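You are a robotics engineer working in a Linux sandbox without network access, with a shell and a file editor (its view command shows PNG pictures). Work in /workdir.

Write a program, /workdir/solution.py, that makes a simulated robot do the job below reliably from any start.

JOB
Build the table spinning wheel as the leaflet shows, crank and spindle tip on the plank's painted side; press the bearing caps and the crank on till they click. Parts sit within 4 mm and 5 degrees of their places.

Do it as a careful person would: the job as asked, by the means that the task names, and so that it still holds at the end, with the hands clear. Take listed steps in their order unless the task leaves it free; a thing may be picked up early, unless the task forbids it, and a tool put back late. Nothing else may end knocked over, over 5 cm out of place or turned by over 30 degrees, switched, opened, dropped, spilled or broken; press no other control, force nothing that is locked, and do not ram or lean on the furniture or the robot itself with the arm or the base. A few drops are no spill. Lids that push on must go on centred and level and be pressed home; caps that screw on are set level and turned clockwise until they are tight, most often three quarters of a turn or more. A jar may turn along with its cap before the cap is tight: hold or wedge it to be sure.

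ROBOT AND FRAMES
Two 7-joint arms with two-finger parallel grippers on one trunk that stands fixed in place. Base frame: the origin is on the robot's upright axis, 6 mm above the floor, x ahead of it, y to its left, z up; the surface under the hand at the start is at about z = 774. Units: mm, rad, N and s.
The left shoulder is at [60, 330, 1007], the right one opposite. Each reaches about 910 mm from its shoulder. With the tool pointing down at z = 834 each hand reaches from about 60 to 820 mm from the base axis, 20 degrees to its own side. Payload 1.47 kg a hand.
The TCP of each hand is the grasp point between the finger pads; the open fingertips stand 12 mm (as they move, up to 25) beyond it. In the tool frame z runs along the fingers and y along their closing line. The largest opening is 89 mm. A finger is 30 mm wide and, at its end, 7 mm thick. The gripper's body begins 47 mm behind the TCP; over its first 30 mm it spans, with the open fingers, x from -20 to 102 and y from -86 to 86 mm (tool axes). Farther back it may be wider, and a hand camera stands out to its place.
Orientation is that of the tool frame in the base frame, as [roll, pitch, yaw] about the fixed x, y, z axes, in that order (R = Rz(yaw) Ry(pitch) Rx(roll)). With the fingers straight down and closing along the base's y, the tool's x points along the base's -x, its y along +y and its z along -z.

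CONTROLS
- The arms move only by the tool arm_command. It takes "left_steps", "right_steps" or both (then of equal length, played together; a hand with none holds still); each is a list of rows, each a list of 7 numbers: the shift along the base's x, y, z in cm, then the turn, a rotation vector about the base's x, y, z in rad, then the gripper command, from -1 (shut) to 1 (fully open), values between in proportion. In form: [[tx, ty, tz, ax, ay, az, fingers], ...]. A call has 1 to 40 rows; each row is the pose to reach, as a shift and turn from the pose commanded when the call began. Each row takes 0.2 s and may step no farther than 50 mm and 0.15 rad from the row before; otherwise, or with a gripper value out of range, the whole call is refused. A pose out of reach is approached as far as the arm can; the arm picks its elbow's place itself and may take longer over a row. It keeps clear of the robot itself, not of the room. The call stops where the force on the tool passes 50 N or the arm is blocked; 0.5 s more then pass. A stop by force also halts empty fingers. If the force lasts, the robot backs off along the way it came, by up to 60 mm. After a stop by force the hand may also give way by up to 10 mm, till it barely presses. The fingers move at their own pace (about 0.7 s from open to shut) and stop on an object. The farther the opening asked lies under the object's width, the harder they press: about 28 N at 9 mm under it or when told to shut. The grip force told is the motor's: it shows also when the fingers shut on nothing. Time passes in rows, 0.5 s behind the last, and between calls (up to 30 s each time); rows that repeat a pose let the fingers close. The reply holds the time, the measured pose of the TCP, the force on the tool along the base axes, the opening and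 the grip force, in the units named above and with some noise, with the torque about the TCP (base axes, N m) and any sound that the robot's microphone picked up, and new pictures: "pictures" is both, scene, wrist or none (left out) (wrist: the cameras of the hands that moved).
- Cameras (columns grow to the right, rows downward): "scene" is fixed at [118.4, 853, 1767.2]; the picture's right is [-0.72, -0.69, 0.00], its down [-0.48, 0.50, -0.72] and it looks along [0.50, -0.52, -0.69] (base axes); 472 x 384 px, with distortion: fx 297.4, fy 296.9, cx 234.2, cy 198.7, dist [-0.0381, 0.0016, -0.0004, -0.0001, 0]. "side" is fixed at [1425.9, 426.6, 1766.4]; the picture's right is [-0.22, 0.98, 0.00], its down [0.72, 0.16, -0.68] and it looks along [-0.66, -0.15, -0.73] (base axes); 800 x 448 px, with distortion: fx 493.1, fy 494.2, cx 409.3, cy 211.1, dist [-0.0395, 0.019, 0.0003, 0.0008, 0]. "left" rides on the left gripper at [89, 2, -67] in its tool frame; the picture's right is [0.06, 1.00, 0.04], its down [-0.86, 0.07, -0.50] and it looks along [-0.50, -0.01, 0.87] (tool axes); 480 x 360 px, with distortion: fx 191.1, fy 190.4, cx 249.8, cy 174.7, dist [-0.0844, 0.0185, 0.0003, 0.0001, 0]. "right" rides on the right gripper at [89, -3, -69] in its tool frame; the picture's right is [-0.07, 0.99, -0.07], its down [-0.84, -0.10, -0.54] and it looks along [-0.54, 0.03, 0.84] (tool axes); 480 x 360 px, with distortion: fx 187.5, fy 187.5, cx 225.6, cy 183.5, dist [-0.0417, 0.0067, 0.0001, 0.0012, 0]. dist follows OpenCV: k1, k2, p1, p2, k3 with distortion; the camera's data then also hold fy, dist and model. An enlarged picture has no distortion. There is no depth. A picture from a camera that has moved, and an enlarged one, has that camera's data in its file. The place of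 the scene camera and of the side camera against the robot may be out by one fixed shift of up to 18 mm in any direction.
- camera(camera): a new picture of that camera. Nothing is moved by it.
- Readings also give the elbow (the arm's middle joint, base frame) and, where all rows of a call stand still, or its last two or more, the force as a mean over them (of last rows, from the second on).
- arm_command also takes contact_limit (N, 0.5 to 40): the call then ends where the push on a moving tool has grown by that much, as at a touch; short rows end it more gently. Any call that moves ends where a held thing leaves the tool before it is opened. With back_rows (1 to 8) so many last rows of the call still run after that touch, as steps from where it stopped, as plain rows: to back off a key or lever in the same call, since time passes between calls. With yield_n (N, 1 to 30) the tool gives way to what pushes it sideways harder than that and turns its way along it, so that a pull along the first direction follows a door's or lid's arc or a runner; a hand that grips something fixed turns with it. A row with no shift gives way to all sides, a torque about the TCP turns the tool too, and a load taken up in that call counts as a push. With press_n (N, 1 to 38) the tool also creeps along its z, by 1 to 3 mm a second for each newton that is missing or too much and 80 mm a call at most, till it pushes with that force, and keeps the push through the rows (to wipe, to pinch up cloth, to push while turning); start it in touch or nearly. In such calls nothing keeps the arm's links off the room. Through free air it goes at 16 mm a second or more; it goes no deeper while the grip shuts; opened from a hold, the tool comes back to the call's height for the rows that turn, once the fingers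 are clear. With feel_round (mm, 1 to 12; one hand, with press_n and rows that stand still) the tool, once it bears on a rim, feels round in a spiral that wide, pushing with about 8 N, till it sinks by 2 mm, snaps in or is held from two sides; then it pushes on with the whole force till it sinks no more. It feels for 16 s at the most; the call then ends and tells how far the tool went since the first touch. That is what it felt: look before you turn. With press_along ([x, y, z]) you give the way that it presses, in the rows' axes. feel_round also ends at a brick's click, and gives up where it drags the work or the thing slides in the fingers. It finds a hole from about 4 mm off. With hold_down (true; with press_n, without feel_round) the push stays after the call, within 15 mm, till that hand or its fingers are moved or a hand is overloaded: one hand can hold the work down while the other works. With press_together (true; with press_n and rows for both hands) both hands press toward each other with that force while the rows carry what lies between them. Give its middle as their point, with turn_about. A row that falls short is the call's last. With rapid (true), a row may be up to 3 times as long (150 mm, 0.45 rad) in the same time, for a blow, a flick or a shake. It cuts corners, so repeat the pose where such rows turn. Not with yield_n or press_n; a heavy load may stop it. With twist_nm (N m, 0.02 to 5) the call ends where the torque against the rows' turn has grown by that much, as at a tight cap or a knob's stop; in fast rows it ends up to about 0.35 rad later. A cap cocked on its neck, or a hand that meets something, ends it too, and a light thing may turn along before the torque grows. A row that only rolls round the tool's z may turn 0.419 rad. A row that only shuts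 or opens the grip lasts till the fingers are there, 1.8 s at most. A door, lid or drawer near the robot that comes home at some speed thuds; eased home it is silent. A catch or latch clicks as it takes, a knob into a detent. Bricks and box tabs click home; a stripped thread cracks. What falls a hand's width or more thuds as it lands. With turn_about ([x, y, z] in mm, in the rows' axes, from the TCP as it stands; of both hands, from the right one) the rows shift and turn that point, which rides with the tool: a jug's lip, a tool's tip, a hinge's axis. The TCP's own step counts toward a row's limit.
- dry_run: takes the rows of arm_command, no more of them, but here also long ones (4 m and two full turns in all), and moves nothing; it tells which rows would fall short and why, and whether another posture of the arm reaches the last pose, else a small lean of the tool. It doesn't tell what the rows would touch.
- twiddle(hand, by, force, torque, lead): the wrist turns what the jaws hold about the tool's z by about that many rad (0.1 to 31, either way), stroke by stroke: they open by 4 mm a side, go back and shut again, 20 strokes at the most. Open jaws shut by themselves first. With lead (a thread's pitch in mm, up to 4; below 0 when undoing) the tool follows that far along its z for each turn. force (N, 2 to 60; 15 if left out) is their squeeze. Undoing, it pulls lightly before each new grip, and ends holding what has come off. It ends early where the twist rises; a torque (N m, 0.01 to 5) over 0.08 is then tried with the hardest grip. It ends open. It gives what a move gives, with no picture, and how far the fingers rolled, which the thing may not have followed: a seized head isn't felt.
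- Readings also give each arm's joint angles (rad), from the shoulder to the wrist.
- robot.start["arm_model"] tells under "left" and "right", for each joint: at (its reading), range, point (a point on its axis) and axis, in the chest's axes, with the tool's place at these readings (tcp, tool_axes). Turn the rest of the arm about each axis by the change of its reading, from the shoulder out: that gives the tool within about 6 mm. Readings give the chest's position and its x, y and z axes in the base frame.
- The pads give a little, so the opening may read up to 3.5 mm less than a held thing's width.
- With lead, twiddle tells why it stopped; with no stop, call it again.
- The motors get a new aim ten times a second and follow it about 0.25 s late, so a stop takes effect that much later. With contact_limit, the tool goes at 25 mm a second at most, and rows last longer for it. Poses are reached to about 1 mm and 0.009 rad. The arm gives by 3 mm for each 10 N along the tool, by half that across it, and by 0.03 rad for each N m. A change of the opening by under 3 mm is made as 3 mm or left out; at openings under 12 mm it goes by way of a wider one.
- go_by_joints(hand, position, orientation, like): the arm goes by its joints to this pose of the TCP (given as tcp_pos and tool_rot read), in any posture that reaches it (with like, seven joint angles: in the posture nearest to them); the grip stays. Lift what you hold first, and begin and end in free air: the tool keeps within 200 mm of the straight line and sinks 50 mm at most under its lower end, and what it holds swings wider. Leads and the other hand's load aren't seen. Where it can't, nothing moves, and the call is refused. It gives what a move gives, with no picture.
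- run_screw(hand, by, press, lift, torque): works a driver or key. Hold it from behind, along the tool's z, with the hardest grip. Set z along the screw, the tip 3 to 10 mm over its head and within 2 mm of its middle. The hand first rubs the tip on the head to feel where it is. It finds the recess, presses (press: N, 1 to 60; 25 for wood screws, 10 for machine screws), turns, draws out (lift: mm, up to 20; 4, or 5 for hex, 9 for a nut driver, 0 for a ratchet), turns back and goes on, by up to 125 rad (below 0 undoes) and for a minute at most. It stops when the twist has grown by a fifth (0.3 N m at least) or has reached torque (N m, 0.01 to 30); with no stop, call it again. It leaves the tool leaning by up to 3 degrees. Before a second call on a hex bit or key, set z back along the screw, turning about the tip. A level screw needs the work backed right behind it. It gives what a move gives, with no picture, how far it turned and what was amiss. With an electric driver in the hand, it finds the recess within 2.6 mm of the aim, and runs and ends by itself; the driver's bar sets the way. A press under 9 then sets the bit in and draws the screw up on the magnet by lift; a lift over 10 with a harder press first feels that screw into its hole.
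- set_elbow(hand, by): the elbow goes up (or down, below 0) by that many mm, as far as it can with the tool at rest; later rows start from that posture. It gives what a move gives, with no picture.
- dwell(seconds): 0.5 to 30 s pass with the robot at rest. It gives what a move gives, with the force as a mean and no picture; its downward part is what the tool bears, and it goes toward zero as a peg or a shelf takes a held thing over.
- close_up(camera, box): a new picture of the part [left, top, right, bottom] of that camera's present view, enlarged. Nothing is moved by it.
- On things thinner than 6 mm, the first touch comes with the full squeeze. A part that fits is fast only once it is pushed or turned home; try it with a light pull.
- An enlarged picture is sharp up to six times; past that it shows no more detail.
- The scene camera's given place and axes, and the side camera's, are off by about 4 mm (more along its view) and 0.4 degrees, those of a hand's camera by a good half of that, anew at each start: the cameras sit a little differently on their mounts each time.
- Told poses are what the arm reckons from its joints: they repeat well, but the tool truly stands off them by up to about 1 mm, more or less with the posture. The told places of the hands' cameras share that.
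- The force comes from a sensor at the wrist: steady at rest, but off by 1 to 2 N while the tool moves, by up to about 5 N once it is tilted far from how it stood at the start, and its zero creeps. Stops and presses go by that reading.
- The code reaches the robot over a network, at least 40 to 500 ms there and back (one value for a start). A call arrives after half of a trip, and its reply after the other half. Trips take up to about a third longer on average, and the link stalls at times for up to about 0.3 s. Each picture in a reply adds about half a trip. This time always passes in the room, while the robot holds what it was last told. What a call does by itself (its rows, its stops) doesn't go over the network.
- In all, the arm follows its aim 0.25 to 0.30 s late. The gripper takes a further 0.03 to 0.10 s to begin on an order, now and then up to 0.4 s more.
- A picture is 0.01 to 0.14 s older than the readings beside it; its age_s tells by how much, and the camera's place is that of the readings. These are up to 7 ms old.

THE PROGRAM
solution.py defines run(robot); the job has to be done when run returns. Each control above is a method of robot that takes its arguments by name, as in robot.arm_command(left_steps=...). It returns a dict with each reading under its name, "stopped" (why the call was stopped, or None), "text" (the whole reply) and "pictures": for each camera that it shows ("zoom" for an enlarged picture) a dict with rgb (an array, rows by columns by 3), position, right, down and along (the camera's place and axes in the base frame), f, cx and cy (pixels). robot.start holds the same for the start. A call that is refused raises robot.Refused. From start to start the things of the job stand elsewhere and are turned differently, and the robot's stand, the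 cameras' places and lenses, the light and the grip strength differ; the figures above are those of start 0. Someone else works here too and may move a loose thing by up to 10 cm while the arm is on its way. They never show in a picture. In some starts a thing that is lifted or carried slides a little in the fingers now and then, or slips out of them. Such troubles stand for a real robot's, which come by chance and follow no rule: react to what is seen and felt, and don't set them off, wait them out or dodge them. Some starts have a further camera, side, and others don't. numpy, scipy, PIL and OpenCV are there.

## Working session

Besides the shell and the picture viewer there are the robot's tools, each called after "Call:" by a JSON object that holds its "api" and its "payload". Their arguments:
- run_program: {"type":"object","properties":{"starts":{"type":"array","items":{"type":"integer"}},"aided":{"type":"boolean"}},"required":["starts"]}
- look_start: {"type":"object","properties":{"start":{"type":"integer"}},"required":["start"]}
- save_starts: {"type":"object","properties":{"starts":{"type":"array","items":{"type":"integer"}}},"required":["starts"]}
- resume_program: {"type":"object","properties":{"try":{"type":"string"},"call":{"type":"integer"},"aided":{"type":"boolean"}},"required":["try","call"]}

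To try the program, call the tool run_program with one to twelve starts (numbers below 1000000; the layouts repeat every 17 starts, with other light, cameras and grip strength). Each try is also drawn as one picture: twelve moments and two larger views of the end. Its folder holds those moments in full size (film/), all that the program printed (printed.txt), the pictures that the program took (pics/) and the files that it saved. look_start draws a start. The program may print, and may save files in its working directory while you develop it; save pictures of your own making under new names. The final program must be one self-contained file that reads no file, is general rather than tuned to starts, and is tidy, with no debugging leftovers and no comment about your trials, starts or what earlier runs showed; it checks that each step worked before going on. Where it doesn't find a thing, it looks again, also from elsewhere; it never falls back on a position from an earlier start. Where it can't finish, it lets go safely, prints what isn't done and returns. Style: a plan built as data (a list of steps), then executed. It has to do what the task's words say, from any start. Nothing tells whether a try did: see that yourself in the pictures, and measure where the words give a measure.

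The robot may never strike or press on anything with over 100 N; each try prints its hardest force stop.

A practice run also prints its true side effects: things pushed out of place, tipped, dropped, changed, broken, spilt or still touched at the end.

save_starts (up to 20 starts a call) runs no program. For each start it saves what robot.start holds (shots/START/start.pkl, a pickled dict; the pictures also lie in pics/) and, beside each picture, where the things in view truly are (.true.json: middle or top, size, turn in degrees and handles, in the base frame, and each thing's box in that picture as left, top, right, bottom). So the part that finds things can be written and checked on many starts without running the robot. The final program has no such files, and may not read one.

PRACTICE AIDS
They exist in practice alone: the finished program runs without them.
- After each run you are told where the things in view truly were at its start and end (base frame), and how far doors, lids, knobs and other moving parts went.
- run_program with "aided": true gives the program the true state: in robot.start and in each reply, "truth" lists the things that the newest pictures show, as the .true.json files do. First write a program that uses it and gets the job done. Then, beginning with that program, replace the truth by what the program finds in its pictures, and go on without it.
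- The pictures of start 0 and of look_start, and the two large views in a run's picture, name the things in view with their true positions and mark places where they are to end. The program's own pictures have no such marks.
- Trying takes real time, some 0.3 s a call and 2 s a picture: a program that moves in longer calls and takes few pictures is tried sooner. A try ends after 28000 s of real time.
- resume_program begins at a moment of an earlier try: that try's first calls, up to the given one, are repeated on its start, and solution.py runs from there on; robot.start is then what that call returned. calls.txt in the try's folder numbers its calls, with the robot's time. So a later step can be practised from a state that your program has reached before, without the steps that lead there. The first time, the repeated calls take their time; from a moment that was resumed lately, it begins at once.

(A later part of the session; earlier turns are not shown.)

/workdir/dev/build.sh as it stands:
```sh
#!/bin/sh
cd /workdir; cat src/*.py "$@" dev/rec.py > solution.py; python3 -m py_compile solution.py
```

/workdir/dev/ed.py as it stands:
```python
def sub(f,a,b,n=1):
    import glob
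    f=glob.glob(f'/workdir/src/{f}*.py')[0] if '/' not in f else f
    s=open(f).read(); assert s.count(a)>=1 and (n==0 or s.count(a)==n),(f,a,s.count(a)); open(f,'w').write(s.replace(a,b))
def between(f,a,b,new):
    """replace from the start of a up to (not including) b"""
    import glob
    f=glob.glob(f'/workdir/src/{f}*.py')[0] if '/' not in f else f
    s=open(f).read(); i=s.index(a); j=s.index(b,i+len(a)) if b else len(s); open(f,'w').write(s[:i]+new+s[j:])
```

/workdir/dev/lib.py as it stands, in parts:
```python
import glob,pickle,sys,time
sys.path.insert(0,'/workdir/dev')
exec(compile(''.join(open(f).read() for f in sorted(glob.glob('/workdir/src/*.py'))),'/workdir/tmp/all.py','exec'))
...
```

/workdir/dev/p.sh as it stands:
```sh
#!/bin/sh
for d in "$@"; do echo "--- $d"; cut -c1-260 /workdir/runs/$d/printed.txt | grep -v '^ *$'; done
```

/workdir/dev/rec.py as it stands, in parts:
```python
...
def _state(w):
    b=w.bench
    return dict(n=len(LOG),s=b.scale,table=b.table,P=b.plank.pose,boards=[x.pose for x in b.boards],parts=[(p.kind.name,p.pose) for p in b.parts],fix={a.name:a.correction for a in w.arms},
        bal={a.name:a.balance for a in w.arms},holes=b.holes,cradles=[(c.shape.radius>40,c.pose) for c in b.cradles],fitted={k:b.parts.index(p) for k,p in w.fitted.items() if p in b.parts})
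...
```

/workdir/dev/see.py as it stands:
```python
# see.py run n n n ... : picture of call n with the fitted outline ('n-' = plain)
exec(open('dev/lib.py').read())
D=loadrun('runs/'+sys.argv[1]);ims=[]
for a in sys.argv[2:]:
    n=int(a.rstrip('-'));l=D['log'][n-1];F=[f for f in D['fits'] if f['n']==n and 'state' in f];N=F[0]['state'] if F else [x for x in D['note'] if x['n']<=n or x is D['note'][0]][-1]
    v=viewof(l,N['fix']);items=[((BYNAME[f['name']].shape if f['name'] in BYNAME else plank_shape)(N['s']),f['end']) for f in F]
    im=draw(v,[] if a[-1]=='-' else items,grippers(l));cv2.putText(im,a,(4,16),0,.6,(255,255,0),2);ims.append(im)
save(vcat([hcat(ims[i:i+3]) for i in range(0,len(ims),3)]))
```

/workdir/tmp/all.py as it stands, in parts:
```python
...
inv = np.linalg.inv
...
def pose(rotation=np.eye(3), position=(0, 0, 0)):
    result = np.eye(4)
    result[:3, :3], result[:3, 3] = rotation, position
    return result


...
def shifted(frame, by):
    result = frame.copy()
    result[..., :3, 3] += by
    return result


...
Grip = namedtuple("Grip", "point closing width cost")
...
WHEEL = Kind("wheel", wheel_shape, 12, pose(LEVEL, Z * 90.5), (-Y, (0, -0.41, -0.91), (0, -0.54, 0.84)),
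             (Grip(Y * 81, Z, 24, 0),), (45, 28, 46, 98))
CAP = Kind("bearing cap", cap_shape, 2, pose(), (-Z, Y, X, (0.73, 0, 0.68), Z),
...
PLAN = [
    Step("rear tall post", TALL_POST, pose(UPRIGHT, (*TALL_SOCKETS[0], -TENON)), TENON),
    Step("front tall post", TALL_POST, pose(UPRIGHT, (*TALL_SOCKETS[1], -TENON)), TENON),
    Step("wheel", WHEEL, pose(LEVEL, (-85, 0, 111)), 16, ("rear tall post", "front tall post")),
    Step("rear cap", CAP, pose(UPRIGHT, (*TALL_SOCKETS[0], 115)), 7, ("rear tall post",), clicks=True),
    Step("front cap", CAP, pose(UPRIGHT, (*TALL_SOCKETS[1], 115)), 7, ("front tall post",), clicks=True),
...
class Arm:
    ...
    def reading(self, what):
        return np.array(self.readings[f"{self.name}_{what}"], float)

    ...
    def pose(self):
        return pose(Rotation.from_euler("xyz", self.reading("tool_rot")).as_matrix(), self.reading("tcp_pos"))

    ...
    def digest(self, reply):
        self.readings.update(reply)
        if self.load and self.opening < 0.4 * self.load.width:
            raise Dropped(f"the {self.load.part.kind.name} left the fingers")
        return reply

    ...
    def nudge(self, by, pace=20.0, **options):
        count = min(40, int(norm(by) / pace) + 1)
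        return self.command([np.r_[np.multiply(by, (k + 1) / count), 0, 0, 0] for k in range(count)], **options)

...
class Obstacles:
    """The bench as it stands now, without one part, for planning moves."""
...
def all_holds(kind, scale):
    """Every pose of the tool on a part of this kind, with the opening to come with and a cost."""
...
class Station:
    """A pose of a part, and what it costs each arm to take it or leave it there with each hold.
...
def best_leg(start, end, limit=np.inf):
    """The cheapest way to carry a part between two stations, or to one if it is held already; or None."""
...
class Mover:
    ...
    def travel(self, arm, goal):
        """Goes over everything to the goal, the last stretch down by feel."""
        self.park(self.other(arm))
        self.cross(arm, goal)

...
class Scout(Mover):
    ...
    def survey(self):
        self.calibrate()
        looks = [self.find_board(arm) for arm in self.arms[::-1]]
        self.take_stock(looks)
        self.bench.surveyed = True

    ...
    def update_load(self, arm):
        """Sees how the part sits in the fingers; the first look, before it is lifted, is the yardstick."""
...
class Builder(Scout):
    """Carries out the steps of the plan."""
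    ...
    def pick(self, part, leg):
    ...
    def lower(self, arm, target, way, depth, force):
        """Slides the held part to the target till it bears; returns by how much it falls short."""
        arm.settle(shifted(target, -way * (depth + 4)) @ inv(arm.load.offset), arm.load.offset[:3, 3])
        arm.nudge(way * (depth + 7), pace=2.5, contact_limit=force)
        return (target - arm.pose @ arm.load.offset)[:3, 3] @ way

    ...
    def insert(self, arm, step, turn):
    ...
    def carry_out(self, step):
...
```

```bash
cd /workdir
python3 - <<'E'
import sys;sys.path.insert(0,'/workdir/dev')
from ed import *
sub('c_','(Grip(Y * 81, Z, 24, 0),), (45','(Grip(Y * 81, Z, 24, 0), Grip(Z * 60, X, 10, 3)), (45')
E
cat > tmp/x.py <<'E'
def run(robot):
    w=Builder(robot);w.survey();NOTE.append(_state(w))
    part=[p for p in w.bench.parts if p.kind is WHEEL][0]
    for step in PLAN[:2]: w.carry_out(step)
    NOTE.append(_state(w))
    target=shifted(part.pose,part.pose[:3,2]*140-Z*2.4)
    ob=Obstacles(w.bench,part);H=all_holds(WHEEL,w.bench.scale)
    leg=best_leg(Station(ob,w.arms,part,part.pose,H),Station(ob,w.arms,part,part.pose,H));a=leg.arm
    print(leg.hold)
    def show(t=''): print(t,a.pose[:3,3],a.reading('ft_force'),a.reading('moment')*100,a.opening)
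    w.pick(part,leg);show('picked');w.update_load(a)
    a.digest(robot.dwell(seconds=20));show('dwell');w.update_load(a)
    w.travel(a,shifted(target,Z*12)@inv(a.load.offset));w.update_load(a);show('there')
    w.lower(a,target,-Z,0,3);show('low')
    for k in range(8): a.nudge(-Z*1.5);show('press')
    w.update_load(a)
    a.nudge(Z*25,pace=3);show('up');w.update_load(a)
E
dev/build.sh tmp/x.py
```

```text
(no output)
```

Call:
{"api": "run_program", "payload": {"starts": [3], "aided": true}}

```text
start 3: the program ran to its end; ended at 287 s after 135 calls; force stops 0; side effects: sw wheel is still touched; picture: runs/017_start3/film.png
truly, at the start (base frame, mm): spinning wheel plank middle [542.0, 63.0, 820.0], turned 123.0 degrees; tall post middle [715.0, 442.0, 860.0], turned 75.0 degrees; short post middle [570.0, -214.0, 831.0], turned 87.0 degrees; tall post middle [689.0, 347.0, 860.0], turned 75.0 degrees; short post middle [572.0, -283.0, 831.0], turned 97.0 degrees; spoked wheel middle [796.0, 369.0, 901.0], turned -105.0 degrees; green spindle middle [720.0, -358.0, 832.0], turned -89.0 degrees; distaff middle [767.0, -214.0, 874.0], turned -126.0 degrees; dressed wool cone middle [687.0, -263.0, 838.0], turned -18.0 degrees; blue yarn bobbin middle [640.0, -196.0, 832.0], turned 43.0 degrees; bearing cap middle [637.0, 445.0, 821.0], turned -39.0 degrees; bearing cap middle [636.0, 365.0, 821.0], turned -58.0 degrees; red crank middle [603.0, -348.0, 829.0], turned -13.0 degrees; spindle parts board middle [670.0, -285.0, 812.0], turned -89.0 degrees
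truly, at the end (base frame, mm): spinning wheel plank middle [542.0, 63.0, 820.0], turned 123.0 degrees; tall post middle [617.0, 11.0, 864.0], turned 122.0 degrees; short post middle [570.0, -214.0, 831.0], turned 87.0 degrees; tall post middle [557.0, -27.0, 864.0], turned -56.0 degrees; short post middle [572.0, -283.0, 831.0], turned 97.0 degrees; spoked wheel middle [661.0, 407.0, 916.0], turned -106.0 degrees; green spindle middle [720.0, -358.0, 832.0], turned -89.0 degrees; distaff middle [767.0, -214.0, 874.0], turned -126.0 degrees; dressed wool cone middle [687.0, -263.0, 838.0], turned -18.0 degrees; blue yarn bobbin middle [640.0, -196.0, 832.0], turned 43.0 degrees; bearing cap middle [637.0, 445.0, 821.0], turned -39.0 degrees; bearing cap middle [636.0, 365.0, 821.0], turned -58.0 degrees; red crank middle [603.0, -348.0, 829.0], turned -13.0 degrees; wheel parts board middle [740.0, 384.0, 846.0], turned -105.0 degrees; saffron mortar middle [722.0, 669.0, 821.0], turned -96.0 degrees; brass pestle middle [825.0, 628.0, 800.0], turned 160.0 degrees
truly, parts that move: pepper mill crank turns from 0 (shut) to 360 (open) degrees: 0 at the start, 0 to 0 on the way, 0 at the end
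```

```bash
cd /workdir && dev/p.sh $(ls runs | tail -1)
```

```text
--- 017_start3
  unwind right [ 0.3  0.3 -1.2  1.4  0.3  1.6 -0.3]
   #40 stopped in row 9 (right hand): F changed by as much as was asked [0.0, 0.3, 0.2]
felt 812.7 seen 812.1
== #54 t=112 rear tall post
  pick left cost 0.3 lean [0, 0] open 26
  #56 see tall post 0.67 d[-0.3 -0.5 -0. ] r[-0.  0. -0.] err [-1.2  0.1 -0.4]
  #64 see HELD tall post 0.69 d[-1.  -0.1  1.1] r[-0.2 -0.1 -0.1] err [-1.4 -0.9 -1.5]
  #69 see HELD tall post 0.70 d[-0.2  0.4  2.1] r[-0.   0.1  0.4] err [-0.5  1.4 -1.8]
  #70 see plank 0.96 d[-0.5  0.3 -0. ] r[-0.  0. -0.] err [-0.4  0.5 -0.8]
  #74 short -0.8 w 15.6
  #78 see tall post 0.69 d[-0.4  0.5 -0.5] r[0.4 0.2 0.4] err [-0.5  1.1 -0. ]
  off [ 0.2  0.1 -0.5] [ 0.1 -0.5  0.9]
== #78 t=180 front tall post
  pick left cost 0.5 lean [15, 15] open 39
  #80 see tall post 0.71 d[ 0.2  0.  -0. ] r[ 0.   0.  -0.9] err [-1.   0.1 -0.4]
  #88 see HELD tall post 0.73 d[-1.3 -0.5  1.5] r[-0.3 -0.1 -0. ] err [-1.7  0.5 -2.2]
  #93 see HELD tall post 0.80 d[-1.4  0.1  0.8] r[ 0.1  0.  -0.2] err [-0.9  0.4 -2.4]
  #94 see plank 0.98 d[ 0.4  0.3 -0. ] r[ 0. -0.  0.] err [-0.   0.8 -0.8]
  #98 short -0.7 w 29.5
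  #102 see tall post 0.82 d[-0.6  0.1 -0.8] r[-0.   0.2  0.1] err [-0.5  1.6 -0.4]
  off [ 0.2  0.1 -0.8] [ 0.2 -0.2 -0.2]
[[ 0.   1.   0.   0. ]
 [ 0.3  0.  -1.  16.1]
 [-1.   0.  -0.3 71.6]
 [ 0.   0.   0.   1. ]]
  pick left cost 6.2 lean [15, 15] open 20
  #104 see wheel 0.71 d[ 0.7 -0.2 -0. ] r[-0.  -0.   0.1] err [-0.2  0.2 -1.8]
  #112 see HELD wheel 0.78 d[ 0.1 -0.   0.6] r[-0.1  0.2  0.2] err [-1.1 -0.1 -2.1]
picked [734.7 386.  937.1] [ 0.2  0.5 -1.6] [-4. 18. -2.] 9.6
  #114 see HELD wheel 0.55 d[-1.6  0.1  6.1] r[ 0.1 -7.5 -0.5] err [ -1.9  -0.5 -10.1]
dwell [734.7 386.  937.4] [ 0.3  0.6 -1.7] [-4. 20. -2.] 9.6
  #116 see HELD wheel 0.52 d[ 0.2  0.1 -0.7] r[-0.  -0.8 -0.2] err [-2.  -0.4 -8.7]
  #120 see HELD wheel 0.49 d[-0.4  0.1 -0.1] r[-0.1 -1.5  0. ] err [-1.5 -1.  -8. ]
there [596.5 424.8 929.6] [ 0.   0.6 -1.6] [-5. 17. -3.] 9.6
  #124 short -2.7 w 9.6
low [597.5 424.6 914.7] [ 0.3  0.4 -1.6] [-2. 21. -3.] 9.6
press [597.5 424.4 913. ] [ 0.4  0.7 -1.7] [-5. 21. -4.] 9.6
press [597.7 424.7 911.4] [ 0.3  0.6 -1.6] [-3. 21. -3.] 9.6
press [597.7 424.7 910.2] [ 0.4  0.6 -1.6] [-3. 23. -3.] 9.6
press [597.5 424.8 908.7] [ 0.1  0.6 -1.4] [-3. 18. -3.] 9.6
press [597.3 424.6 908. ] [0.  0.7 0. ] [-4.  0. -1.] 9.6
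press [597.7 424.8 907.1] [-1.4  1.2  2.6] [-7. -2. -1.] 9.6
press [597.7 424.7 906.8] [-1.2  1.2  4.1] [-8. -2. -1.] 9.6
press [597.7 424.9 906.7] [-2.1  1.3  5.5] [-12.  -2.  -3.] 9.6
  #133 see HELD wheel 0.51 d[ 3.3 -0.4 -6.8] r[ 0.3 -0.4  0.3] err [-0.4 -1.1 -1.1]
up [597.4 424.1 927.7] [ 0.1  0.5 -1.7] [-2. 18. -3.] 9.6
  #135 see HELD wheel 0.54 d[ 0.  -0.2  0.4] r[ 0.1  0.3 -0. ] err [-0.4 -0.6 -1.4]
```

```bash
cd /workdir && rm -f tmp/a.png && python3 dev/see.py 017_start3 104 112 114 120 133 135
```

```text
(no output)
```

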